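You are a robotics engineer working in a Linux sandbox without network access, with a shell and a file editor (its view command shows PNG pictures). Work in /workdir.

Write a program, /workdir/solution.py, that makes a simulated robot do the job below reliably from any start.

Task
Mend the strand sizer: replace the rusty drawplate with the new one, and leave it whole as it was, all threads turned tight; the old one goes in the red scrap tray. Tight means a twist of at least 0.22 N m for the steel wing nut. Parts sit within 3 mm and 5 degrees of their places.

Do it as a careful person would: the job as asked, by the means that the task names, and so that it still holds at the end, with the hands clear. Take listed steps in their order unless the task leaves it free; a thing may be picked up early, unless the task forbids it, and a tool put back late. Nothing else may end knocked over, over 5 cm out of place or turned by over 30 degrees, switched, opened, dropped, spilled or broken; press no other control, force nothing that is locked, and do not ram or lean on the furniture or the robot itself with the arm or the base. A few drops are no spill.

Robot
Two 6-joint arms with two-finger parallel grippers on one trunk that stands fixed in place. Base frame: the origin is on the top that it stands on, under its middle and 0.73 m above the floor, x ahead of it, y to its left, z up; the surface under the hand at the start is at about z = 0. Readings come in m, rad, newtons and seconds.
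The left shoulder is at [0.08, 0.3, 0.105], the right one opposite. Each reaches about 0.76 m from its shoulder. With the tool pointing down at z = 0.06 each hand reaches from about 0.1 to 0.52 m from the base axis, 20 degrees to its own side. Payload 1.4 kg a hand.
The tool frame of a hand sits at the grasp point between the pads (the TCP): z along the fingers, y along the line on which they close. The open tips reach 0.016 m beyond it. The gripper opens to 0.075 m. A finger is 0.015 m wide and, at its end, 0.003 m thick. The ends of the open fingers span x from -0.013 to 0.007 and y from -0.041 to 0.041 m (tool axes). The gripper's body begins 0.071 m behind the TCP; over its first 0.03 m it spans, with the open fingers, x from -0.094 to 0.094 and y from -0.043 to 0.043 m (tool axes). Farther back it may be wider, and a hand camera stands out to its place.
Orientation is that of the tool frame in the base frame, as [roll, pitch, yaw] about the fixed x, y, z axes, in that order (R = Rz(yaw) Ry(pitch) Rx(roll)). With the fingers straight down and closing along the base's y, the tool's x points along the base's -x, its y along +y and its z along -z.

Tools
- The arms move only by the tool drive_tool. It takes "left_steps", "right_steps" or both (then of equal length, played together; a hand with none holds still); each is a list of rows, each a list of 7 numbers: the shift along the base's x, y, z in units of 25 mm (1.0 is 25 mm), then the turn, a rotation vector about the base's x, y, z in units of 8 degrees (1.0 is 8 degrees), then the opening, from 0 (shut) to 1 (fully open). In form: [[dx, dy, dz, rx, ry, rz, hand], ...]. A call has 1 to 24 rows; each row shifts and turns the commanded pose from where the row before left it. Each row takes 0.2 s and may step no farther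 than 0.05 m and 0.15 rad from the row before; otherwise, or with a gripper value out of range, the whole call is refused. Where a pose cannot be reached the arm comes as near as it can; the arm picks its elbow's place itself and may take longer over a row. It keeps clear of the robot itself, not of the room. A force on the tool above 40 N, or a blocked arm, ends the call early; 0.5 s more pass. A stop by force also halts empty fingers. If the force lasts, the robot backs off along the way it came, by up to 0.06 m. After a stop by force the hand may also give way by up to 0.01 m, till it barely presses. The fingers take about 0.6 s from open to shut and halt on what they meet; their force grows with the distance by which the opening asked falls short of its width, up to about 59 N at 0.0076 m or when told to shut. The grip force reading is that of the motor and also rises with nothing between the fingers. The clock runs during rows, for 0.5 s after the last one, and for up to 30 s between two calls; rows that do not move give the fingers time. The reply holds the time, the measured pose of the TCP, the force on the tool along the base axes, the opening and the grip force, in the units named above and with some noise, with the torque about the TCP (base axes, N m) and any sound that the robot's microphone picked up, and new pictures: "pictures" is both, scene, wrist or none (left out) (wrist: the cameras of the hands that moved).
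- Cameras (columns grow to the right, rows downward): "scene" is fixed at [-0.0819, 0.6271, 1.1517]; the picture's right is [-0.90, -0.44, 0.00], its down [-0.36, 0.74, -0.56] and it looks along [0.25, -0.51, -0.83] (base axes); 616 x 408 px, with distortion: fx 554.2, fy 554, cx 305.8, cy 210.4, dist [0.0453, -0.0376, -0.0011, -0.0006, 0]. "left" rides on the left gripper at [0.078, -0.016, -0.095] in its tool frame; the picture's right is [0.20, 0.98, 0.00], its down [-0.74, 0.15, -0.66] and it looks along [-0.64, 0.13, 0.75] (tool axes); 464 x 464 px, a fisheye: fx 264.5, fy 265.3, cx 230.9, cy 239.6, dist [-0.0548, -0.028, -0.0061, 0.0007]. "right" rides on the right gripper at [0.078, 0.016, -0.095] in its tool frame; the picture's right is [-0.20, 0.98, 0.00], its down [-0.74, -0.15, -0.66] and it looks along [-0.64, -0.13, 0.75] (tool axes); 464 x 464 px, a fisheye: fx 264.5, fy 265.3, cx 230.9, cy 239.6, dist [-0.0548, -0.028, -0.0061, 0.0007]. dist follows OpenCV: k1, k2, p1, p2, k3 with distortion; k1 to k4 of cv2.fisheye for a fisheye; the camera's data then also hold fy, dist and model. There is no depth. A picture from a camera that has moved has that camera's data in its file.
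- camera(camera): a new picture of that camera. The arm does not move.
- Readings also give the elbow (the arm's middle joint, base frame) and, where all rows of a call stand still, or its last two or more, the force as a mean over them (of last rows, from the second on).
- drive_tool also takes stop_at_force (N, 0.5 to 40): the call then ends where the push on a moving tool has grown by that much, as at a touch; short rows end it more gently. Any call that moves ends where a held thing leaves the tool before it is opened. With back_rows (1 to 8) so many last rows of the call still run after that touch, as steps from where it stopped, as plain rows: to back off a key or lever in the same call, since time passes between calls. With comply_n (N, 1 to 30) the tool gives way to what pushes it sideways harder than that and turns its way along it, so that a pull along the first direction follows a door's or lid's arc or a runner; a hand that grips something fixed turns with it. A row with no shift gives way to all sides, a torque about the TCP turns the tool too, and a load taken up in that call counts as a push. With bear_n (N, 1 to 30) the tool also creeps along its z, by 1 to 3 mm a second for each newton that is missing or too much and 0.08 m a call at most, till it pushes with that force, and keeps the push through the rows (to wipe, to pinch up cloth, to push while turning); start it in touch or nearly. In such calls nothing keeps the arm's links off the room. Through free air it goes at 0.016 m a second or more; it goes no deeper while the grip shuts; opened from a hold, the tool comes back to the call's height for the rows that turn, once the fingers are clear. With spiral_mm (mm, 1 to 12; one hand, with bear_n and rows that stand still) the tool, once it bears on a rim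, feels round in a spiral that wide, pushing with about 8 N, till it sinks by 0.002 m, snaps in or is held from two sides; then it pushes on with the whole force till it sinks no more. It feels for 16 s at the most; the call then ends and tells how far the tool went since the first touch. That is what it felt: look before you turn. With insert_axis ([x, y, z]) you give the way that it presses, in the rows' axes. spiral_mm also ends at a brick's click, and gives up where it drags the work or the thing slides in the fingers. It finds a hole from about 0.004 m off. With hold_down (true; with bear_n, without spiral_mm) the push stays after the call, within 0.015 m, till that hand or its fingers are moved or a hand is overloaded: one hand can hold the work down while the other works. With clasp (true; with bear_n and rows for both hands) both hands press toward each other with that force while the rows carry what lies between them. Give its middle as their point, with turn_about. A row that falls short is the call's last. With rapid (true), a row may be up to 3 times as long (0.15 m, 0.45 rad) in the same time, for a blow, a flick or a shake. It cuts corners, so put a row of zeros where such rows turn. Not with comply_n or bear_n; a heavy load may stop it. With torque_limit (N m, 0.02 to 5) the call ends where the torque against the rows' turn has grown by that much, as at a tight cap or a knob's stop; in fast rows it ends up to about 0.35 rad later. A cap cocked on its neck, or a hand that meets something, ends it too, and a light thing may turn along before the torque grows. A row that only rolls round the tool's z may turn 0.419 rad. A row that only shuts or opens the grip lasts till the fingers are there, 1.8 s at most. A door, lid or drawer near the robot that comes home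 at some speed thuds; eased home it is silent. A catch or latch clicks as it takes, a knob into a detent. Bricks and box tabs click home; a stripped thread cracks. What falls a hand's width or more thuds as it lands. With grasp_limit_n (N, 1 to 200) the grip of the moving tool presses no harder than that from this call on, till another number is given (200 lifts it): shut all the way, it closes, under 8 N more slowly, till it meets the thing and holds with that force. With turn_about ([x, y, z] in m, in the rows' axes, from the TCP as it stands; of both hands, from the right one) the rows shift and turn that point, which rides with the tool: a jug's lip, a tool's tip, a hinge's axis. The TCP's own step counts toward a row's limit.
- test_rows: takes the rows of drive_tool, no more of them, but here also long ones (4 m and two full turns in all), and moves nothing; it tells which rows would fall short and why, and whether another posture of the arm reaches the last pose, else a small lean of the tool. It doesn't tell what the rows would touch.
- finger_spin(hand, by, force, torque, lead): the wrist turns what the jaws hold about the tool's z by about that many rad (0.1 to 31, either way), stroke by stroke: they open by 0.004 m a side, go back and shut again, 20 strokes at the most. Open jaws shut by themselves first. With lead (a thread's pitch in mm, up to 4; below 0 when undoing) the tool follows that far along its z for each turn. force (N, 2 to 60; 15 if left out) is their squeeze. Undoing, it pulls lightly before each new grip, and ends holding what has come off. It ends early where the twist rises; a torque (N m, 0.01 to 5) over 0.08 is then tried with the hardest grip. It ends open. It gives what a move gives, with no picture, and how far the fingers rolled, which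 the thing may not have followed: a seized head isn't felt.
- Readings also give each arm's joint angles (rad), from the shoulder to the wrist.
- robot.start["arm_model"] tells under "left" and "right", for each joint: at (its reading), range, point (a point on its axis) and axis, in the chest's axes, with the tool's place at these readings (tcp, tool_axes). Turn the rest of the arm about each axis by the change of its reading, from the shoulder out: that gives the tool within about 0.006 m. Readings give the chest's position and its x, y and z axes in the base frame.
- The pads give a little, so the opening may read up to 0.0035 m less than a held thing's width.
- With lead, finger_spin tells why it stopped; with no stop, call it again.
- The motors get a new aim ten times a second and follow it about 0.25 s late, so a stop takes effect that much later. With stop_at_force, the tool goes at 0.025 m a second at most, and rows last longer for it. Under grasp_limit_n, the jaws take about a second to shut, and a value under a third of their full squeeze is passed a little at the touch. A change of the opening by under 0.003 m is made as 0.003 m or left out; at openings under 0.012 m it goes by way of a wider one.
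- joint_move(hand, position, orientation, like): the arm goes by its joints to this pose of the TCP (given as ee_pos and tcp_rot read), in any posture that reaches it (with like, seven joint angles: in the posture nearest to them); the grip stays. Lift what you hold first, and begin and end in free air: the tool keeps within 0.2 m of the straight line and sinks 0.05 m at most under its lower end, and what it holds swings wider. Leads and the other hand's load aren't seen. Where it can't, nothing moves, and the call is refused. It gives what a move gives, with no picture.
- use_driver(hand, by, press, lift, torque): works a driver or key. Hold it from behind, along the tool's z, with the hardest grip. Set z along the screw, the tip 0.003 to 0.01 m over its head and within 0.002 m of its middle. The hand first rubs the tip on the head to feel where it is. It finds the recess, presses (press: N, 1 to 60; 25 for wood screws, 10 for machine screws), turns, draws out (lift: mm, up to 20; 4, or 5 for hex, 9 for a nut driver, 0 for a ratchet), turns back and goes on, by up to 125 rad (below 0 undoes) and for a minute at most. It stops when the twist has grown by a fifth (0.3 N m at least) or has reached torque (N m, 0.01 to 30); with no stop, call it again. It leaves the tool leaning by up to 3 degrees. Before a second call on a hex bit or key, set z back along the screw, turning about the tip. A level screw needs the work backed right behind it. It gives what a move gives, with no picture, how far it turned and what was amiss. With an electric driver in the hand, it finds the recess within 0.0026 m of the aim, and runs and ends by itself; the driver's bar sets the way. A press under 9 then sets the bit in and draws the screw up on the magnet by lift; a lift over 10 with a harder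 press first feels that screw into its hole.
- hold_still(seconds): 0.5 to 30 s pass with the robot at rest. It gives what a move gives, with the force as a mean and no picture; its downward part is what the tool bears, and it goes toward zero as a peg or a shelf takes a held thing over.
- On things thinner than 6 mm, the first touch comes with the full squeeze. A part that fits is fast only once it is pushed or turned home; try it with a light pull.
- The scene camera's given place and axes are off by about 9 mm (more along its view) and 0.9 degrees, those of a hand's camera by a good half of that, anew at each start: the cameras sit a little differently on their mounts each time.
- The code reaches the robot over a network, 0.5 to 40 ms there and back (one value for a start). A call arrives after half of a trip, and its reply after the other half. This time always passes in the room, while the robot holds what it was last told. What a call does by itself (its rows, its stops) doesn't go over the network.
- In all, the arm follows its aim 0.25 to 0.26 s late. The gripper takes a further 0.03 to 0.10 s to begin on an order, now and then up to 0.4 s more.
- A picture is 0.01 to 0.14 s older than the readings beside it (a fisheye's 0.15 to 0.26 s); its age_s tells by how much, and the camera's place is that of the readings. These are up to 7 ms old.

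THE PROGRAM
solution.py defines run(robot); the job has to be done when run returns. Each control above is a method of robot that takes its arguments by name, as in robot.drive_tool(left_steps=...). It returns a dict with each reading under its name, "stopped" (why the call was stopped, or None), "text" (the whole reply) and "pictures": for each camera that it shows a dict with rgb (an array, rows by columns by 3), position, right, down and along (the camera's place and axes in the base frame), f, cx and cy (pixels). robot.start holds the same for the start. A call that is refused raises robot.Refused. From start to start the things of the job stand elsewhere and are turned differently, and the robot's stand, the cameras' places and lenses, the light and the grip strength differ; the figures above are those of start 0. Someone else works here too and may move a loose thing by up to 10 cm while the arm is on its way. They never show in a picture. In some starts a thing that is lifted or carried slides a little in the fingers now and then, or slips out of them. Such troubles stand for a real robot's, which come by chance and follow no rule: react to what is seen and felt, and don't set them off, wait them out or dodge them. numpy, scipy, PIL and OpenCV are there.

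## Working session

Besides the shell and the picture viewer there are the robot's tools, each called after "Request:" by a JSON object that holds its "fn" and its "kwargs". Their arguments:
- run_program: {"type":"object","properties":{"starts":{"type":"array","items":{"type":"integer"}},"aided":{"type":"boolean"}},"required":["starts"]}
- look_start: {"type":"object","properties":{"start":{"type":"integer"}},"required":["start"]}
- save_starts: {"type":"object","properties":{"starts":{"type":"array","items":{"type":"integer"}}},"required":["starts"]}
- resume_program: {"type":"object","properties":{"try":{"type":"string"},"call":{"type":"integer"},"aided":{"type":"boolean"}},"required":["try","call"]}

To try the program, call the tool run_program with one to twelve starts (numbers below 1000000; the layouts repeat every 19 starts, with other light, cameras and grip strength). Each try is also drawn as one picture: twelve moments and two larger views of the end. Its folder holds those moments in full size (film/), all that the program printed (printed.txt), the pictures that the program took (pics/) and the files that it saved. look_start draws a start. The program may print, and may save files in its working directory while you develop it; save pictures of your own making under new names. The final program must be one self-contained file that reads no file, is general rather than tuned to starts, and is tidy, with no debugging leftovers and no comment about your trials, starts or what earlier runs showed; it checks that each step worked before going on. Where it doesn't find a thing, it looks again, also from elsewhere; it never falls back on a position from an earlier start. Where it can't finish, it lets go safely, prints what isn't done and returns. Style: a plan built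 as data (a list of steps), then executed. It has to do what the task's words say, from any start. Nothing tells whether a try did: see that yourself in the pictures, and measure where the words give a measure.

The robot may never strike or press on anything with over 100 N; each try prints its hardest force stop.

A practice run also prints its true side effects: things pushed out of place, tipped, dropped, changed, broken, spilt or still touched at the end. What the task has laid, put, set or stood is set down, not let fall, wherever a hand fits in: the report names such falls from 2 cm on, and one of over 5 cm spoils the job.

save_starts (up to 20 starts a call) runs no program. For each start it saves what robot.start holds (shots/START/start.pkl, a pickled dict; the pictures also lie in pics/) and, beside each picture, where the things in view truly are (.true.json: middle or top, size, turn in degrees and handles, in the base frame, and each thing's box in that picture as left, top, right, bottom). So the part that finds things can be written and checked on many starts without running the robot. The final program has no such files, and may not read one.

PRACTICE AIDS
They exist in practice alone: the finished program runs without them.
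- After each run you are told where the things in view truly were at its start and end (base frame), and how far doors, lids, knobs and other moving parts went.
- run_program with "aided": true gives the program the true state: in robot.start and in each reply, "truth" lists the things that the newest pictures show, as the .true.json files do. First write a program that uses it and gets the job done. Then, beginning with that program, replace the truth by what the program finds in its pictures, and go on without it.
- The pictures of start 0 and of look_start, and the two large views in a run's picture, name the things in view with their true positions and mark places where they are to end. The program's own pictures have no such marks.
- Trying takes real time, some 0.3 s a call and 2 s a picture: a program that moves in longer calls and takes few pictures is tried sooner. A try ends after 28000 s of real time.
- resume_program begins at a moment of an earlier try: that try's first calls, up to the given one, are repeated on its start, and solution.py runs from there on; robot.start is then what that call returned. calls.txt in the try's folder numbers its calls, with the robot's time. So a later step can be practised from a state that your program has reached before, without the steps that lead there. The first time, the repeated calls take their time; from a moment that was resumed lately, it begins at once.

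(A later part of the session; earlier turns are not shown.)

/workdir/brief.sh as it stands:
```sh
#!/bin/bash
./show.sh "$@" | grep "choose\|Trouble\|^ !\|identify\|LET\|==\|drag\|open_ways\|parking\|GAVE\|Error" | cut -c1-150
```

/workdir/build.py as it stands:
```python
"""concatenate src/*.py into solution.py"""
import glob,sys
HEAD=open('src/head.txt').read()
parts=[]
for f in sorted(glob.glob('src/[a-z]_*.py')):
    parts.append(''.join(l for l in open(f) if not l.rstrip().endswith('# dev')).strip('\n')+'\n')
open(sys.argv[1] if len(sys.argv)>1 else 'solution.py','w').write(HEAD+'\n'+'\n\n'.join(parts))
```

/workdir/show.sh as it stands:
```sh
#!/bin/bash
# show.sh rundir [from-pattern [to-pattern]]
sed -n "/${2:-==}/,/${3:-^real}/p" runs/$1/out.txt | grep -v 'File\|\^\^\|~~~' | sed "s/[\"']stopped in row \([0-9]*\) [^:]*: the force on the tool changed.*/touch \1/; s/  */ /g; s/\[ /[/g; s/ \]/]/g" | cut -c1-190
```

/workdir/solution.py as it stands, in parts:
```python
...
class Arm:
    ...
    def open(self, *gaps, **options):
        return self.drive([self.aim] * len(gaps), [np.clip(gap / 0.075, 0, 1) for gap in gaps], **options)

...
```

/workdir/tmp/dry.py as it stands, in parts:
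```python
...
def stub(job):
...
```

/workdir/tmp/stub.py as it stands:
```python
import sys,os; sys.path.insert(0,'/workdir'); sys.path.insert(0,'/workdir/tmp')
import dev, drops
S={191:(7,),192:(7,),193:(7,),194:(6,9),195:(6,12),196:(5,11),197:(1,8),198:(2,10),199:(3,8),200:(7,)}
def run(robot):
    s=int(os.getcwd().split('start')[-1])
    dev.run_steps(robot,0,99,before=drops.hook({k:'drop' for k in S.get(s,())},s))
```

```bash
cd /workdir && python3 build.py tmp/solution_039.py && awk 'length>120' tmp/solution_039.py; rm -rf tmp/src_039; cp -r src tmp/src_039; python3 - <<'E'
s=open('tmp/stub.py').read()
import re
s=re.sub(r"S=\{.*\}\n","S={194:(6,9),196:(5,11),200:(7,),201:(7,10),202:(7,12),203:(5,9),204:(1,8),205:(2,7),206:(4,11),207:(3,6),208:(8,10),209:(5,7)}\n",s)
open('tmp/stub.py','w').write(s)
E
cat tmp/stub.py; cp tmp/stub.py solution.py; df -h /workdir | tail -1
```

```text
import sys,os; sys.path.insert(0,'/workdir'); sys.path.insert(0,'/workdir/tmp')
import dev, drops
S={194:(6,9),196:(5,11),200:(7,),201:(7,10),202:(7,12),203:(5,9),204:(1,8),205:(2,7),206:(4,11),207:(3,6),208:(8,10),209:(5,7)}
def run(robot):
    s=int(os.getcwd().split('start')[-1])
    dev.run_steps(robot,0,99,before=drops.hook({k:'drop' for k in S.get(s,())},s))
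/dev/vda        252G  6.6G   75G   9% /
```

Request:
{"fn": "run_program", "kwargs": {"starts": [194,196,200,201,202,203,204,205,206,207,208,209], "aided": true}}

```text
start 194: the program ran to its end; ended at 1022 s after 627 calls; force stops 0; side effects: none; picture: runs/039_start194/film.png
truly, at the start (base frame, m): new drawplate middle [0.28, -0.24, 0.034], turned -90.0 degrees; green clamp bar middle [0.28, 0.01, 0.088], turned -90.0 degrees; brass collar middle [0.28, 0.084, 0.103], turned -90.0 degrees; brass collar middle [0.28, -0.064, 0.103], turned -90.0 degrees; steel wing nut middle [0.28, 0.084, 0.122], turned -90.0 degrees; steel wing nut middle [0.28, -0.064, 0.122], turned -90.0 degrees; rusty drawplate middle [0.28, 0.01, 0.052], turned -90.0 degrees; sizer scrap top [0.3, 0.27, 0.004], turned -90.0 degrees; red scrap tray middle [0.3, 0.27, 0.015], turned -90.0 degrees; leaflet middle [0.538, 0.068, 0.133], turned -110.0 degrees
truly, at the end (base frame, m): new drawplate middle [0.28, 0.009, 0.052], turned -90.0 degrees; green clamp bar middle [0.28, 0.011, 0.088], turned -90.0 degrees; brass collar middle [0.279, 0.084, 0.103], turned -44.0 degrees; brass collar middle [0.28, -0.065, 0.103], turned 10.0 degrees; steel wing nut middle [0.28, 0.084, 0.122], turned -173.0 degrees; steel wing nut middle [0.28, -0.064, 0.122], turned -79.0 degrees; rusty drawplate middle [0.293, 0.266, 0.005], turned -89.0 degrees; sizer scrap top [0.3, 0.27, 0.004], turned -90.0 degrees; red scrap tray middle [0.3, 0.27, 0.015], turned -90.0 degrees; leaflet middle [0.538, 0.068, 0.133], turned -110.0 degrees

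start 196: the program ran to its end; ended at 1112 s after 604 calls; force stops 0; side effects: none; picture: runs/039_start196/film.png
truly, at the start (base frame, m): new drawplate middle [0.23, -0.29, 0.034], turned -90.0 degrees; green clamp bar middle [0.23, -0.04, 0.088], turned -90.0 degrees; brass collar middle [0.23, 0.034, 0.103], turned -90.0 degrees; brass collar middle [0.23, -0.114, 0.103], turned -90.0 degrees; steel wing nut middle [0.23, 0.034, 0.122], turned -90.0 degrees; steel wing nut middle [0.23, -0.114, 0.122], turned -90.0 degrees; rusty drawplate middle [0.23, -0.04, 0.052], turned -90.0 degrees; sizer scrap top [0.25, 0.22, 0.004], turned -90.0 degrees; red scrap tray middle [0.25, 0.22, 0.015], turned -90.0 degrees; leaflet middle [0.502, -0.111, 0.133], turned -74.0 degrees; narrow key stave middle [0.335, 0.72, 0.073], turned 180.0 degrees
truly, at the end (base frame, m): new drawplate middle [0.23, -0.039, 0.052], turned -90.0 degrees; green clamp bar middle [0.231, -0.04, 0.088], turned -90.0 degrees; brass collar middle [0.229, 0.034, 0.103], turned -30.0 degrees; brass collar middle [0.23, -0.114, 0.103], turned -130.0 degrees; steel wing nut middle [0.23, 0.034, 0.122], turned 5.0 degrees; steel wing nut middle [0.23, -0.114, 0.122], turned -79.0 degrees; rusty drawplate middle [0.232, 0.223, 0.005], turned -89.0 degrees; sizer scrap top [0.25, 0.22, 0.004], turned -90.0 degrees; red scrap tray middle [0.25, 0.22, 0.015], turned -90.0 degrees; leaflet middle [0.502, -0.111, 0.133], turned -74.0 degrees; narrow key stave middle [0.335, 0.72, 0.073], turned 180.0 degrees

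start 200: the program ran to its end; ended at 1334 s after 780 calls; force stops 1, the hardest at 46 N; side effects: none; picture: runs/039_start200/film.png
truly, at the start (base frame, m): new drawplate middle [0.28, -0.29, 0.034], turned -90.0 degrees; green clamp bar middle [0.28, -0.04, 0.088], turned -90.0 degrees; brass collar middle [0.28, 0.034, 0.103], turned -90.0 degrees; brass collar middle [0.28, -0.114, 0.103], turned -90.0 degrees; steel wing nut middle [0.28, 0.034, 0.122], turned -90.0 degrees; steel wing nut middle [0.28, -0.114, 0.122], turned -90.0 degrees; sizer scrap top [0.3, 0.22, 0.004], turned -90.0 degrees; red scrap tray middle [0.3, 0.22, 0.015], turned -90.0 degrees; leaflet middle [0.542, -0.168, 0.133], turned -95.0 degrees; narrow key stave middle [0.385, 0.72, 0.073], turned 180.0 degrees
truly, at the end (base frame, m): new drawplate middle [0.28, -0.04, 0.052], turned -90.0 degrees; green clamp bar middle [0.28, -0.041, 0.088], turned -90.0 degrees; brass collar middle [0.28, 0.034, 0.103], turned -41.0 degrees; brass collar middle [0.279, -0.115, 0.103], turned -139.0 degrees; steel wing nut middle [0.28, 0.034, 0.122], turned 1.0 degrees; steel wing nut middle [0.28, -0.114, 0.122], turned -88.0 degrees; rusty drawplate middle [0.283, 0.22, 0.005], turned -93.0 degrees; sizer scrap top [0.3, 0.22, 0.004], turned -90.0 degrees; red scrap tray middle [0.3, 0.22, 0.015], turned -90.0 degrees; leaflet middle [0.542, -0.168, 0.133], turned -95.0 degrees

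start 201: the program ran to its end; ended at 2484 s after 1309 calls; force stops 0; side effects: none; picture: runs/039_start201/film.png
truly, at the start (base frame, m): new drawplate middle [0.18, -0.39, 0.034], turned -90.0 degrees; green clamp bar middle [0.18, -0.14, 0.088], turned -90.0 degrees; brass collar middle [0.18, -0.066, 0.103], turned -90.0 degrees; brass collar middle [0.18, -0.214, 0.103], turned -90.0 degrees; steel wing nut middle [0.18, -0.066, 0.122], turned -90.0 degrees; steel wing nut middle [0.18, -0.214, 0.122], turned -90.0 degrees; rusty drawplate middle [0.18, -0.14, 0.052], turned -90.0 degrees; sizer scrap top [0.2, 0.12, 0.004], turned -90.0 degrees; leaflet middle [0.429, -0.275, 0.133], turned -82.0 degrees; red scrap tray middle [0.2, 0.12, 0.015], turned -90.0 degrees; narrow key stave middle [0.285, 0.62, 0.073], turned 180.0 degrees; narrow key stave middle [0.285, 0.715, 0.073], turned 180.0 degrees
truly, at the end (base frame, m): new drawplate middle [0.18, -0.139, 0.052], turned -90.0 degrees; green clamp bar middle [0.179, -0.139, 0.088], turned -90.0 degrees; brass collar middle [0.406, -0.021, 0.01], turned 122.0 degrees; brass collar middle [0.179, -0.214, 0.103], turned -137.0 degrees; steel wing nut middle [0.093, 0.088, 0.012], turned -60.0 degrees; steel wing nut middle [0.249, -0.441, 0.012], turned 150.0 degrees; rusty drawplate middle [0.181, 0.12, 0.005], turned -90.0 degrees; sizer scrap top [0.2, 0.12, 0.004], turned -90.0 degrees; leaflet middle [0.429, -0.275, 0.133], turned -82.0 degrees; red scrap tray middle [0.2, 0.12, 0.015], turned -90.0 degrees; narrow key stave middle [0.285, 0.62, 0.073], turned 180.0 degrees; narrow key stave middle [0.285, 0.715, 0.073], turned 180.0 degrees
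GAVE UP 10 put_on left collar

start 202: the program ran to its end; ended at 1157 s after 654 calls; force stops 0; side effects: none; picture: runs/039_start202/film.png
truly, at the start (base frame, m): new drawplate middle [0.23, -0.29, 0.034], turned -90.0 degrees; green clamp bar middle [0.23, -0.04, 0.088], turned -90.0 degrees; brass collar middle [0.23, 0.034, 0.103], turned -90.0 degrees; brass collar middle [0.23, -0.114, 0.103], turned -90.0 degrees; steel wing nut middle [0.23, 0.034, 0.122], turned -90.0 degrees; steel wing nut middle [0.23, -0.114, 0.122], turned -90.0 degrees; rusty drawplate middle [0.23, -0.04, 0.052], turned -90.0 degrees; sizer scrap top [0.25, 0.22, 0.004], turned -90.0 degrees; leaflet middle [0.49, -0.154, 0.133], turned -70.0 degrees; red scrap tray middle [0.25, 0.22, 0.015], turned -90.0 degrees; narrow key stave middle [0.335, 0.72, 0.073], turned 180.0 degrees
truly, at the end (base frame, m): new drawplate middle [0.23, -0.041, 0.052], turned -90.0 degrees; green clamp bar middle [0.23, -0.039, 0.088], turned -90.0 degrees; brass collar middle [0.229, 0.034, 0.103], turned -60.0 degrees; brass collar middle [0.229, -0.114, 0.103], turned -130.0 degrees; steel wing nut middle [0.23, 0.034, 0.122], turned -4.0 degrees; steel wing nut middle [0.23, -0.114, 0.122], turned -74.0 degrees; rusty drawplate middle [0.235, 0.219, 0.005], turned -90.0 degrees; sizer scrap top [0.25, 0.22, 0.004], turned -90.0 degrees; red scrap tray middle [0.25, 0.22, 0.015], turned -90.0 degrees; leaflet middle [0.49, -0.154, 0.133], turned -70.0 degrees

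start 203: the program ran to its end; ended at 1158 s after 664 calls; force stops 0; side effects: none; picture: runs/039_start203/film.png
truly, at the start (base frame, m): new drawplate middle [0.23, -0.39, 0.034], turned -90.0 degrees; green clamp bar middle [0.23, -0.14, 0.088], turned -90.0 degrees; brass collar middle [0.23, -0.066, 0.103], turned -90.0 degrees; brass collar middle [0.23, -0.214, 0.103], turned -90.0 degrees; steel wing nut middle [0.23, -0.066, 0.122], turned -90.0 degrees; steel wing nut middle [0.23, -0.214, 0.122], turned -90.0 degrees; rusty drawplate middle [0.23, -0.14, 0.052], turned -90.0 degrees; sizer scrap top [0.25, 0.12, 0.004], turned -90.0 degrees; leaflet middle [0.497, -0.22, 0.133], turned -79.0 degrees; red scrap tray middle [0.25, 0.12, 0.015], turned -90.0 degrees; narrow key stave middle [0.335, 0.62, 0.073], turned 180.0 degrees
truly, at the end (base frame, m): new drawplate middle [0.23, -0.14, 0.052], turned -90.0 degrees; green clamp bar middle [0.23, -0.14, 0.088], turned -90.0 degrees; brass collar middle [0.23, -0.066, 0.103], turned -126.0 degrees; brass collar middle [0.229, -0.214, 0.103], turned -138.0 degrees; steel wing nut middle [0.23, -0.066, 0.122], turned -70.0 degrees; steel wing nut middle [0.23, -0.214, 0.122], turned 81.0 degrees; rusty drawplate middle [0.22, 0.12, 0.005], turned -91.0 degrees; sizer scrap top [0.249, 0.12, 0.004], turned -90.0 degrees; red scrap tray middle [0.249, 0.12, 0.015], turned -90.0 degrees; leaflet middle [0.497, -0.22, 0.133], turned -79.0 degrees; narrow key stave middle [0.335, 0.62, 0.073], turned 180.0 degrees; narrow key stave middle [0.335, 0.715, 0.073], turned 180.0 degrees

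start 204: the program ran to its end; ended at 1352 s after 739 calls; force stops 0; side effects: none; picture: runs/039_start204/film.png
truly, at the start (base frame, m): new drawplate middle [0.23, -0.29, 0.034], turned -90.0 degrees; green clamp bar middle [0.23, -0.04, 0.088], turned -90.0 degrees; brass collar middle [0.23, 0.034, 0.103], turned -90.0 degrees; brass collar middle [0.23, -0.114, 0.103], turned -90.0 degrees; steel wing nut middle [0.23, 0.034, 0.122], turned -90.0 degrees; steel wing nut middle [0.23, -0.114, 0.122], turned -90.0 degrees; rusty drawplate middle [0.23, -0.04, 0.052], turned -90.0 degrees; sizer scrap top [0.25, 0.22, 0.004], turned -90.0 degrees; red scrap tray middle [0.25, 0.22, 0.015], turned -90.0 degrees; leaflet middle [0.488, -0.02, 0.133], turned -99.0 degrees; narrow key stave middle [0.335, 0.72, 0.073], turned 180.0 degrees
truly, at the end (base frame, m): new drawplate middle [0.23, -0.04, 0.052], turned -90.0 degrees; green clamp bar middle [0.231, -0.04, 0.088], turned -90.0 degrees; brass collar middle [0.23, 0.034, 0.103], turned -87.0 degrees; brass collar middle [0.23, -0.114, 0.103], turned -3.0 degrees; steel wing nut middle [0.23, 0.034, 0.122], turned -5.0 degrees; steel wing nut middle [0.23, -0.114, 0.122], turned -65.0 degrees; rusty drawplate middle [0.232, 0.222, 0.005], turned -90.0 degrees; sizer scrap top [0.25, 0.22, 0.004], turned -90.0 degrees; red scrap tray middle [0.25, 0.22, 0.015], turned -90.0 degrees; leaflet middle [0.502, -0.028, 0.133], turned -95.0 degrees; narrow key stave middle [0.335, 0.72, 0.073], turned 180.0 degrees

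start 205: the program ran to its end; ended at 2331 s after 1154 calls; force stops 0; side effects: none; picture: runs/039_start205/film.png
truly, at the start (base frame, m): new drawplate middle [0.23, -0.34, 0.034], turned -90.0 degrees; green clamp bar middle [0.23, -0.09, 0.088], turned -90.0 degrees; brass collar middle [0.23, -0.016, 0.103], turned -90.0 degrees; brass collar middle [0.23, -0.164, 0.103], turned -90.0 degrees; steel wing nut middle [0.23, -0.016, 0.122], turned -90.0 degrees; steel wing nut middle [0.23, -0.164, 0.122], turned -90.0 degrees; rusty drawplate middle [0.23, -0.09, 0.052], turned -90.0 degrees; sizer scrap top [0.25, 0.17, 0.004], turned -90.0 degrees; red scrap tray middle [0.25, 0.17, 0.015], turned -90.0 degrees; leaflet middle [0.514, -0.013, 0.133], turned -96.0 degrees; narrow key stave middle [0.335, 0.67, 0.073], turned 180.0 degrees
truly, at the end (base frame, m):

start 206: the program ran to its end; ended at 1016 s after 614 calls; force stops 0; side effects: none; picture: runs/039_start206/film.png
truly, at the start (base frame, m): new drawplate middle [0.23, -0.29, 0.034], turned -90.0 degrees; green clamp bar middle [0.23, -0.04, 0.088], turned -90.0 degrees; brass collar middle [0.23, 0.034, 0.103], turned -90.0 degrees; brass collar middle [0.23, -0.114, 0.103], turned -90.0 degrees; steel wing nut middle [0.23, 0.034, 0.122], turned -90.0 degrees; steel wing nut middle [0.23, -0.114, 0.122], turned -90.0 degrees; rusty drawplate middle [0.23, -0.04, 0.052], turned -90.0 degrees; sizer scrap top [0.25, 0.22, 0.004], turned -90.0 degrees; red scrap tray middle [0.25, 0.22, 0.015], turned -90.0 degrees; leaflet middle [0.576, -0.048, 0.133], turned -77.0 degrees; narrow key stave middle [0.335, 0.72, 0.073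], turned 180.0 degrees
truly, at the end (base frame, m): new drawplate middle [0.23, -0.041, 0.052], turned -90.0 degrees; green clamp bar middle [0.231, -0.039, 0.088], turned -90.0 degrees; brass collar middle [0.229, 0.034, 0.103], turned -88.0 degrees; brass collar middle [0.229, -0.113, 0.103], turned -115.0 degrees; steel wing nut middle [0.23, 0.034, 0.122], turned -4.0 degrees; steel wing nut middle [0.23, -0.114, 0.122], turned -82.0 degrees; rusty drawplate middle [0.231, 0.224, 0.005], turned -85.0 degrees; sizer scrap top [0.25, 0.22, 0.004], turned -90.0 degrees; red scrap tray middle [0.25, 0.22, 0.015], turned -90.0 degrees; leaflet middle [0.576, -0.048, 0.133], turned -77.0 degrees

start 207: the program ran to its end; ended at 1852 s after 1012 calls; force stops 0; side effects: none; picture: runs/039_start207/film.png
truly, at the start (base frame, m): new drawplate middle [0.28, -0.24, 0.034], turned -90.0 degrees; green clamp bar middle [0.28, 0.01, 0.088], turned -90.0 degrees; brass collar middle [0.28, 0.084, 0.103], turned -90.0 degrees; brass collar middle [0.28, -0.064, 0.103], turned -90.0 degrees; steel wing nut middle [0.28, 0.084, 0.122], turned -90.0 degrees; steel wing nut middle [0.28, -0.064, 0.122], turned -90.0 degrees; rusty drawplate middle [0.28, 0.01, 0.052], turned -90.0 degrees; sizer scrap top [0.3, 0.27, 0.004], turned -90.0 degrees; red scrap tray middle [0.3, 0.27, 0.015], turned -90.0 degrees; leaflet middle [0.566, -0.117, 0.133], turned -109.0 degrees
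truly, at the end (base frame, m): 
GAVE UP 3 take_off left collar

start 208: the program ran to its end; ended at 984 s after 625 calls; force stops 1, the hardest at 50 N; side effects: none; picture: runs/039_start208/film.png
truly, at the start (base frame, m): new drawplate middle [0.28, -0.29, 0.034], turned -90.0 degrees; green clamp bar middle [0.28, -0.04, 0.088], turned -90.0 degrees; brass collar middle [0.28, 0.034, 0.103], turned -90.0 degrees; brass collar middle [0.28, -0.114, 0.103], turned -90.0 degrees; steel wing nut middle [0.28, 0.034, 0.122], turned -90.0 degrees; steel wing nut middle [0.28, -0.114, 0.122], turned -90.0 degrees; sizer scrap top [0.3, 0.22, 0.004], turned -90.0 degrees; red scrap tray middle [0.3, 0.22, 0.015], turned -90.0 degrees; leaflet middle [0.56, 0.004, 0.133], turned -82.0 degrees; narrow key stave middle [0.385, 0.72, 0.073], turned 180.0 degrees
truly, at the end (base frame, m): new drawplate middle [0.28, -0.04, 0.052], turned -90.0 degrees; green clamp bar middle [0.28, -0.041, 0.088], turned -90.0 degrees; brass collar middle [0.281, 0.034, 0.103], turned -143.0 degrees; brass collar middle [0.281, -0.114, 0.103], turned -114.0 degrees; steel wing nut middle [0.28, 0.034, 0.122], turned 4.0 degrees; steel wing nut middle [0.28, -0.114, 0.122], turned -87.0 degrees; rusty drawplate middle [0.283, 0.219, 0.005], turned -92.0 degrees; sizer scrap top [0.3, 0.22, 0.004], turned -90.0 degrees; red scrap tray middle [0.3, 0.22, 0.015], turned -90.0 degrees; leaflet middle [0.56, 0.004, 0.133], turned -82.0 degrees

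start 209: the program ran to its end; ended at 976 s after 585 calls; force stops 0; side effects: none; picture: runs/039_start209/film.png
truly, at the start (base frame, m): new drawplate middle [0.23, -0.29, 0.034], turned -90.0 degrees; green clamp bar middle [0.23, -0.04, 0.088], turned -90.0 degrees; brass collar middle [0.23, 0.034, 0.103], turned -90.0 degrees; brass collar middle [0.23, -0.114, 0.103], turned -90.0 degrees; steel wing nut middle [0.23, 0.034, 0.122], turned -90.0 degrees; steel wing nut middle [0.23, -0.114, 0.122], turned -90.0 degrees; sizer scrap top [0.25, 0.22, 0.004], turned -90.0 degrees; red scrap tray middle [0.25, 0.22, 0.015], turned -90.0 degrees; leaflet middle [0.525, -0.066, 0.133], turned -109.0 degrees; narrow key stave middle [0.335, 0.72, 0.073], turned 180.0 degrees
truly, at the end (base frame, m): new drawplate middle [0.23, -0.04, 0.052], turned -90.0 degrees; green clamp bar middle [0.231, -0.041, 0.088], turned -90.0 degrees; brass collar middle [0.23, 0.035, 0.103], turned -90.0 degrees; brass collar middle [0.23, -0.114, 0.103], turned -125.0 degrees; steel wing nut middle [0.23, 0.034, 0.122], turned -6.0 degrees; steel wing nut middle [0.23, -0.114, 0.122], turned -82.0 degrees; rusty drawplate middle [0.233, 0.221, 0.005], turned -88.0 degrees; sizer scrap top [0.25, 0.22, 0.004], turned -90.0 degrees; red scrap tray middle [0.25, 0.22, 0.015], turned -90.0 degrees; leaflet middle [0.525, -0.066, 0.133], turned -109.0 degrees
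```

```bash
cd /workdir; ./brief.sh 039_start201 "== 7" | head -70; echo; ./brief.sh 039_start207 "== 3" | head -50
```

```text
== 7 put_on new plate call 253 t=501.0 real 1414
 choose #253 t=501.0 new plate right [0. 0. 50.] w 3/24 makeshift 0.00 lean 0 roll 130
LET GO new plate row 7
 ! 269 ['heard: thud']
Trouble: the new plate has slipped out of the fingers
 identify #289 t=569.6 new plate near [107.21 -205.88 0.] True merit 1.47 [78.36 -202.96 2.28] tilt 91
 choose #289 t=569.6 new plate right [-14. -37.91 27.5] w 55/75 makeshift 2.90 lean 1 roll -68
 ! 328 [touch 7
 ! 350 [touch 5
== 8 put_on clamp bar call 354 t=683.2 real 2000
 choose #354 t=683.2 clamp bar right [0. 0. 19.5] w 34/55 makeshift 0.00 lean 0 roll 69
 ! 384 [touch 5
== 9 put_on right collar call 388 t=734.0 real 2144
 choose #388 t=734.0 right collar right [0. 0. 18.5] w 21/42 makeshift 0.00 lean 0 roll -2
 ! 415 [touch 5
== 10 put_on left collar call 419 t=779.8 real 2274
 choose #419 t=779.8 left collar right [0. 0. 18.5] w 21/42 makeshift 0.00 lean 0 roll -9
LET GO left collar row 22
 ! 435 ['heard: thud']
Trouble: the left collar has slipped out of the fingers
 identify #446 t=820.5 left collar near [0. 74. 96.] False merit 0.00 None
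Trouble: the left collar is nowhere to be seen
 identify #504 t=928.1 left collar near [0. 74. 96.] False merit 0.00 None
Trouble: the left collar is nowhere to be seen
 identify #562 t=1039.0 left collar near [0. 74. 96.] False merit 0.00 None
Trouble: the left collar is nowhere to be seen
 identify #620 t=1147.8 left collar near [0. 74. 96.] False merit 0.00 None
Trouble: the left collar is nowhere to be seen
 identify #678 t=1260.0 left collar near [0. 74. 96.] False merit 0.00 None
Trouble: the left collar is nowhere to be seen
 identify #736 t=1372.9 left collar near [0. 74. 96.] False merit 0.00 None
Trouble: the left collar is nowhere to be seen
 identify #794 t=1481.1 left collar near [0. 74. 96.] False merit 0.00 None
Trouble: the left collar is nowhere to be seen
 identify #852 t=1594.4 left collar near [0. 74. 96.] False merit 0.00 None
Trouble: the left collar is nowhere to be seen
 identify #910 t=1708.0 left collar near [0. 74. 96.] False merit 0.00 None
Trouble: the left collar is nowhere to be seen
 identify #968 t=1821.0 left collar near [0. 74. 96.] False merit 0.00 None
Trouble: the left collar is nowhere to be seen
 identify #1026 t=1929.8 left collar near [0. 74. 96.] False merit 0.00 None
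Trouble: the left collar is nowhere to be seen
 identify #1084 t=2043.6 left collar near [0. 74. 96.] False merit 0.00 None
Trouble: the left collar is nowhere to be seen
 identify #1142 t=2154.8 left collar near [0. 74. 96.] False merit 0.00 None
Trouble: the left collar is nowhere to be seen
 identify #1200 t=2270.8 left collar near [0. 74. 96.] False merit 0.00 None
Trouble: the left collar is nowhere to be seen
 identify #1258 t=2385.2 left collar near [0. 74. 96.] False merit 0.00 None
Trouble: the left collar is nowhere to be seen
GAVE UP

== 3 take_off left collar call 157 t=308.1 real 887
 choose #157 t=308.1 left collar left [0. 0. 18.5] w 21/42 makeshift 0.00 lean 0 roll -45
 choose #168 t=323.2 clamp bar left [0. 15. 19.5] w 34/55 makeshift 0.00 lean 0 roll -38
 parking #168 t=323.2 clamp bar [-110. -0. 0. 0. 0. 0.]
 parking #168 t=323.2 left collar [-90. 170. 0. 0. 0. -30.]
LET GO left collar row 1
 ! 169 ['heard: thud']
Trouble: the left collar has slipped out of the fingers
Trouble: the left collar is nowhere to be seen
Trouble: the left collar is nowhere to be seen
Trouble: the left collar is nowhere to be seen
Trouble: the left collar is nowhere to be seen
Trouble: the left collar is nowhere to be seen
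Trouble: the left collar is nowhere to be seen
Trouble: the left collar is nowhere to be seen
Trouble: the left collar is nowhere to be seen
Trouble: the left collar is nowhere to be seen
Trouble: the left collar is nowhere to be seen
Trouble: the left collar is nowhere to be seen
Trouble: the left collar is nowhere to be seen
Trouble: the left collar is nowhere to be seen
Trouble: the left collar is nowhere to be seen
Trouble: the left collar is nowhere to be seen
GAVE UP
```

```bash
cd /workdir && ./brief.sh 039_start205 "== 2" | head -150
```

```text
== 2 unscrew left wing nut call 84 t=169.7 real 505
 choose #142 t=273.0 clamp bar right [0. 0. 19.5] w 34/55 makeshift 0.00 lean 0 roll 40
 parking #142 t=273.0 clamp bar [-100. 30. 0. 0. 0. 0.]
 parking #142 t=273.0 left wing nut [100. 70. 0. 0. 0. 60.]
LET GO left wing nut row 5
 ! 144 ['heard: thud']
Trouble: the left wing nut has slipped out of the fingers
 identify #166 t=322.6 left wing nut near [172.81 113.28 0.] True merit 1.16 [161.29 117.92 9.45] tilt 90
 choose #166 t=322.6 left wing nut left [0.02 16. 5.6] w 11/32 makeshift 2.00 lean 0 roll -62
 choose #181 t=360.3 clamp bar right [0. 0. 19.5] w 34/55 makeshift 0.00 lean 0 roll 40
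 parking #181 t=360.3 clamp bar [-100. 30. 0. 0. 0. 0.]
 parking #181 t=360.3 left wing nut [133.57 478.98 5.37 32.41 26.24 115.7]
== 3 take_off left collar call 196 t=402.3 real 1262
 choose #196 t=402.3 left collar right [0. 0. 18.5] w 21/42 makeshift 0.00 lean 0 roll 32
 choose #208 t=419.9 clamp bar right [0. 0. 19.5] w 34/55 makeshift 0.00 lean 0 roll 40
 parking #208 t=419.9 clamp bar [-100. 30. 0. 0. 0. 0.]
 parking #208 t=419.9 left collar [-90. 180. 0. 0. 0. 30.]
 ! 215 [touch 5
== 4 take_off right collar call 219 t=434.3 real 1345
 choose #219 t=434.3 right collar right [0. 0. 18.5] w 21/42 makeshift 0.00 lean 0 roll 52
 choose #230 t=448.7 clamp bar right [0. 0. 19.5] w 34/55 makeshift 0.00 lean 0 roll 40
 parking #230 t=448.7 clamp bar [-100. 20. 0. 0. 0. 0.]
 parking #230 t=448.7 right collar [80. -170. 0. 0. 0. -30.]
 ! 232 ['stopped in row 4 (right hand): the held thing left the tool; the commanded pose is now the meas']
Trouble: the right collar has slipped out of the fingers
 identify #252 t=484.6 right collar near [102.65 -144.44 0.] True merit 1.44 [98.49 -144.68 -0.55] tilt 0
== 5 take_off clamp bar call 252 t=484.6 real 1473
 choose #252 t=484.6 clamp bar right [0. 0. 19.5] w 34/55 makeshift 0.00 lean 0 roll 40
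 parking #262 t=498.8 clamp bar [-100. 20. 0. 0. 0. 0.]
 ! 269 [touch 4
== 6 scrap rusty plate call 273 t=511.0 real 1546
 choose #273 t=511.0 rusty plate left [0. 0. 50.] w 3/24 makeshift 0.00 lean 10 roll -24
 ! 296 [touch 4
== 7 put_on new plate call 301 t=555.3 real 1677
 choose #301 t=555.3 new plate right [0. 0. 50.] w 3/24 makeshift 0.00 lean 0 roll 103
LET GO new plate row 10
Trouble: the new plate has slipped out of the fingers
 identify #359 t=658.9 new plate near [-5.88 122.68 0.] False merit 0.00 None
 identify #369 t=684.7 new plate near [-85.24 -39.8 0.] False merit 0.00 None
 identify #403 t=770.3 new plate near [-9.06 112.03 22.] True merit 1.33 [-18.87 111.73 24.77] tilt 0
 choose #403 t=770.3 new plate right [0. 0. 50.] w 3/24 makeshift 0.00 lean 0 roll 18
Trouble: the new plate is not where it was
 identify #432 t=839.3 new plate near [-9.24 120.33 0.] False merit 0.00 None
 identify #485 t=956.5 new plate near [-5.1 -123.66 0.] False merit 0.00 None
Trouble: the new plate is nowhere to be seen
 identify #509 t=1008.9 new plate near [-4.91 120.55 0.] False merit 0.00 None
 identify #561 t=1132.1 new plate near [-7.85 111.96 22.] True merit 1.30 [-18.66 111.2 25.08] tilt 0
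 choose #561 t=1132.1 new plate right [0. 0. 50.] w 3/24 makeshift 0.00 lean 15 roll 18
Trouble: the new plate is not where it was
 identify #586 t=1193.9 new plate near [-4.48 121.05 0.] False merit 0.00 None
 identify #639 t=1308.7 new plate near [-1.53 -128.68 0.] False merit 0.00 None
Trouble: the new plate is nowhere to be seen
 identify #664 t=1361.8 new plate near [-7.42 121.16 0.] False merit 0.00 None
 identify #718 t=1486.0 new plate near [-8.55 111.62 22.] True merit 1.30 [-18.66 111.17 25.07] tilt 0
 drag #718 t=1486.0 tool [-40.37 150.08 100.39] roll 55 lag [-0.5 -0.5 -0.1] F [0.51 -1.6 -0.4] Tz 0.00 gap 75.1
Trouble: no hand gets at the new plate
 identify #736 t=1531.3 new plate near [-8.92 118.65 0.] False merit 0.00 None
 identify #786 t=1655.2 new plate near [-8.52 111.48 22.] True merit 1.33 [-18.94 111.79 24.71] tilt 0
 choose #786 t=1655.2 new plate right [0. 0. 50.] w 3/24 makeshift 0.00 lean 0 roll 18
Trouble: the new plate is not where it was
 identify #812 t=1717.2 new plate near [-5.9 121.71 0.] False merit 0.00 None
 identify #828 t=1764.5 new plate near [-4.9 122.05 0.] False merit 0.00 None
 identify #839 t=1795.5 new plate near [-83.76 -35.47 0.] False merit 0.00 None
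 identify #842 t=1818.2 new plate near [-177.37 70.45 0.] False merit 0.00 None
 identify #883 t=1910.6 new plate near [-9.37 110.76 22.] True merit 1.33 [-18.64 111.69 24.52] tilt 0
 choose #883 t=1910.6 new plate left [0. 15. 50.] w 3/24 makeshift 0.00 lean 15 roll -39
 ! 909 [touch 6
== 8 put_on clamp bar call 913 t=1964.3 real 4923
 choose #913 t=1964.3 clamp bar right [0. 0. 19.5] w 34/55 makeshift 0.00 lean 0 roll 18
 ! 940 [touch 6
== 9 put_on right collar call 944 t=2004.7 real 4998
 choose #944 t=2004.7 right collar right [0. 0. 18.5] w 21/42 makeshift 0.00 lean 0 roll 76
 ! 967 [touch 5
== 10 put_on left collar call 971 t=2035.2 real 5090
 choose #971 t=2035.2 left collar right [0. 0. 18.5] w 21/42 makeshift 0.00 lean 0 roll 13
 ! 999 [touch 5
== 11 screw_on left wing nut call 1003 t=2069.4 real 5177
 choose #1003 t=2069.4 left wing nut left [0. 0. 19.5] w 19/40 makeshift 0.00 lean 0 roll -86
 ! 1030 [touch 4
 ! 1070 ['stopped in row 4 (left hand): the torque grew by the amount asked; the commanded pose is now th']
== 12 screw_on right wing nut call 1080 t=2204.2 real 5562
 choose #1080 t=2204.2 right wing nut right [0. 0. 19.5] w 19/40 makeshift 0.00 lean 0 roll 33
 ! 1103 [touch 4
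 ! 1143 ['stopped in row 4 (right hand): the torque grew by the amount asked; the commanded pose is now t']
== 13 withdraw None call 1152 t=2325.3 real 5835
```

```bash
cd /workdir && ./show.sh 039_start201 "== 10" | sed -n 14,110p | grep -v "^ go\|^ look"; ./show.sh 039_start207 "== 3" | sed -n 14,110p | grep -v "^ go\|^ look"
```

```text
 lift #433 t=799.0 tool [-75.96 -348.59 48.28] roll -13 lag [0.5 -0.1 0.5] F [0.7 -0.29 -1.7] Tz 0.01 gap 20.7
LET GO left collar row 22
 ! 435 ['heard: thud']
Trouble: the left collar has slipped out of the fingers
 truth [('ss collar', 226, 119, 10, 122.0, 90)]
 identify #446 t=820.5 left collar near [0. 74. 96.] False merit 0.00 None
 oddities #455 t=833.9 view 449 178@[229. 118. 0.]
 oddities #455 t=833.9 view 452 
 oddities #455 t=833.9 view 455 167@[235. 125. 0.]
 oddities #462 t=845.9 view 458 
 oddities #462 t=845.9 view 460 188@[237. 123. 0.]
 oddities #462 t=845.9 view 462 204@[235. 121. 0.]
 oddities #471 t=860.8 view 467 248@[228. 106. 0.]
 oddities #471 t=860.8 view 469 265@[235. 116. 0.]
 oddities #471 t=860.8 view 471 263@[236. 121. 0.]
 oddities #479 t=877.9 view 475 165@[236. 125. 0.]
 oddities #479 t=877.9 view 477 
 oddities #479 t=877.9 view 479 
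 oddities #485 t=888.8 view 481 268@[235. 118. 0.]
 oddities #485 t=888.8 view 483 225@[237. 121. 0.]
 oddities #485 t=888.8 view 485 277@[-355. 33. 0.] 254@[-355. 71. 0.] 241@[-354. 5. 0.]
 oddities #493 t=903.3 view 488 
 oddities #493 t=903.3 view 490 
 oddities #493 t=903.3 view 493 
 oddities #495 t=907.5 view 495 158@[229. 127. 0.]
 oddities #497 t=914.2 view 497 325@[249. 114. 0.]
Trouble: the left collar is nowhere to be seen
 identify #504 t=928.1 left collar near [0. 74. 96.] False merit 0.00 None
 oddities #513 t=941.4 view 507 155@[231. 117. 0.]
 oddities #513 t=941.4 view 510 
 oddities #513 t=941.4 view 513 180@[236. 125. 0.]
 oddities #520 t=954.1 view 516 72@[-345. 113. 0.]
 parking #168 t=323.2 clamp bar [-110. -0. 0. 0. 0. 0.]
 parking #168 t=323.2 left collar [-90. 170. 0. 0. 0. -30.]
LET GO left collar row 1
 ! 169 ['heard: thud']
Trouble: the left collar has slipped out of the fingers
 oddities #180 t=341.7 view 174 307@[-357. 33. 0.] 289@[-381. 56. 0.] 284@[-356. 63. 0.]
 oddities #180 t=341.7 view 177 
 oddities #180 t=341.7 view 180 294@[-139. 270. 0.]
 oddities #187 t=352.9 view 183 312@[-409. 29. 0.] 299@[-394. 93. 0.] 298@[-396. 53. 0.]
 oddities #187 t=352.9 view 185 316@[-136. 266. 0.]
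 oddities #187 t=352.9 view 187 334@[-136. 267. 0.]
 oddities #196 t=366.8 view 192 294@[-394. -36. 0.] 286@[-393. -86. 0.] 282@[-403. -11. 0.]
 oddities #196 t=366.8 view 194 
 oddities #196 t=366.8 view 196 
 oddities #204 t=377.7 view 200 
 oddities #204 t=377.7 view 202 
 oddities #204 t=377.7 view 204 151@[-349. -57. 0.]
 oddities #212 t=396.4 view 208 274@[-355. 35. 0.] 227@[-349. 61. 0.] 120@[-344. 84. 0.]
 oddities #212 t=396.4 view 210 
 oddities #212 t=396.4 view 212 231@[-139. 268. 0.]
 oddities #219 t=409.5 view 215 
 oddities #219 t=409.5 view 217 
 oddities #219 t=409.5 view 219 
 oddities #226 t=422.4 view 222 
 oddities #226 t=422.4 view 224 
 oddities #226 t=422.4 view 226 
 oddities #228 t=426.5 view 228 
Trouble: the left collar is nowhere to be seen
 oddities #237 t=439.9 view 231 305@[-356. 35. 0.] 286@[-377. 53. 0.] 281@[-353. 60. 0.]
 oddities #237 t=439.9 view 234 
 oddities #237 t=439.9 view 237 303@[-138. 270. 0.]
 oddities #244 t=450.4 view 240 307@[-406. 32. 0.] 303@[-389. 74. 0.] 293@[-391. 99. 0.]
 oddities #244 t=450.4 view 242 321@[-136. 266. 0.]
 oddities #244 t=450.4 view 244 333@[-137. 266. 0.]
```

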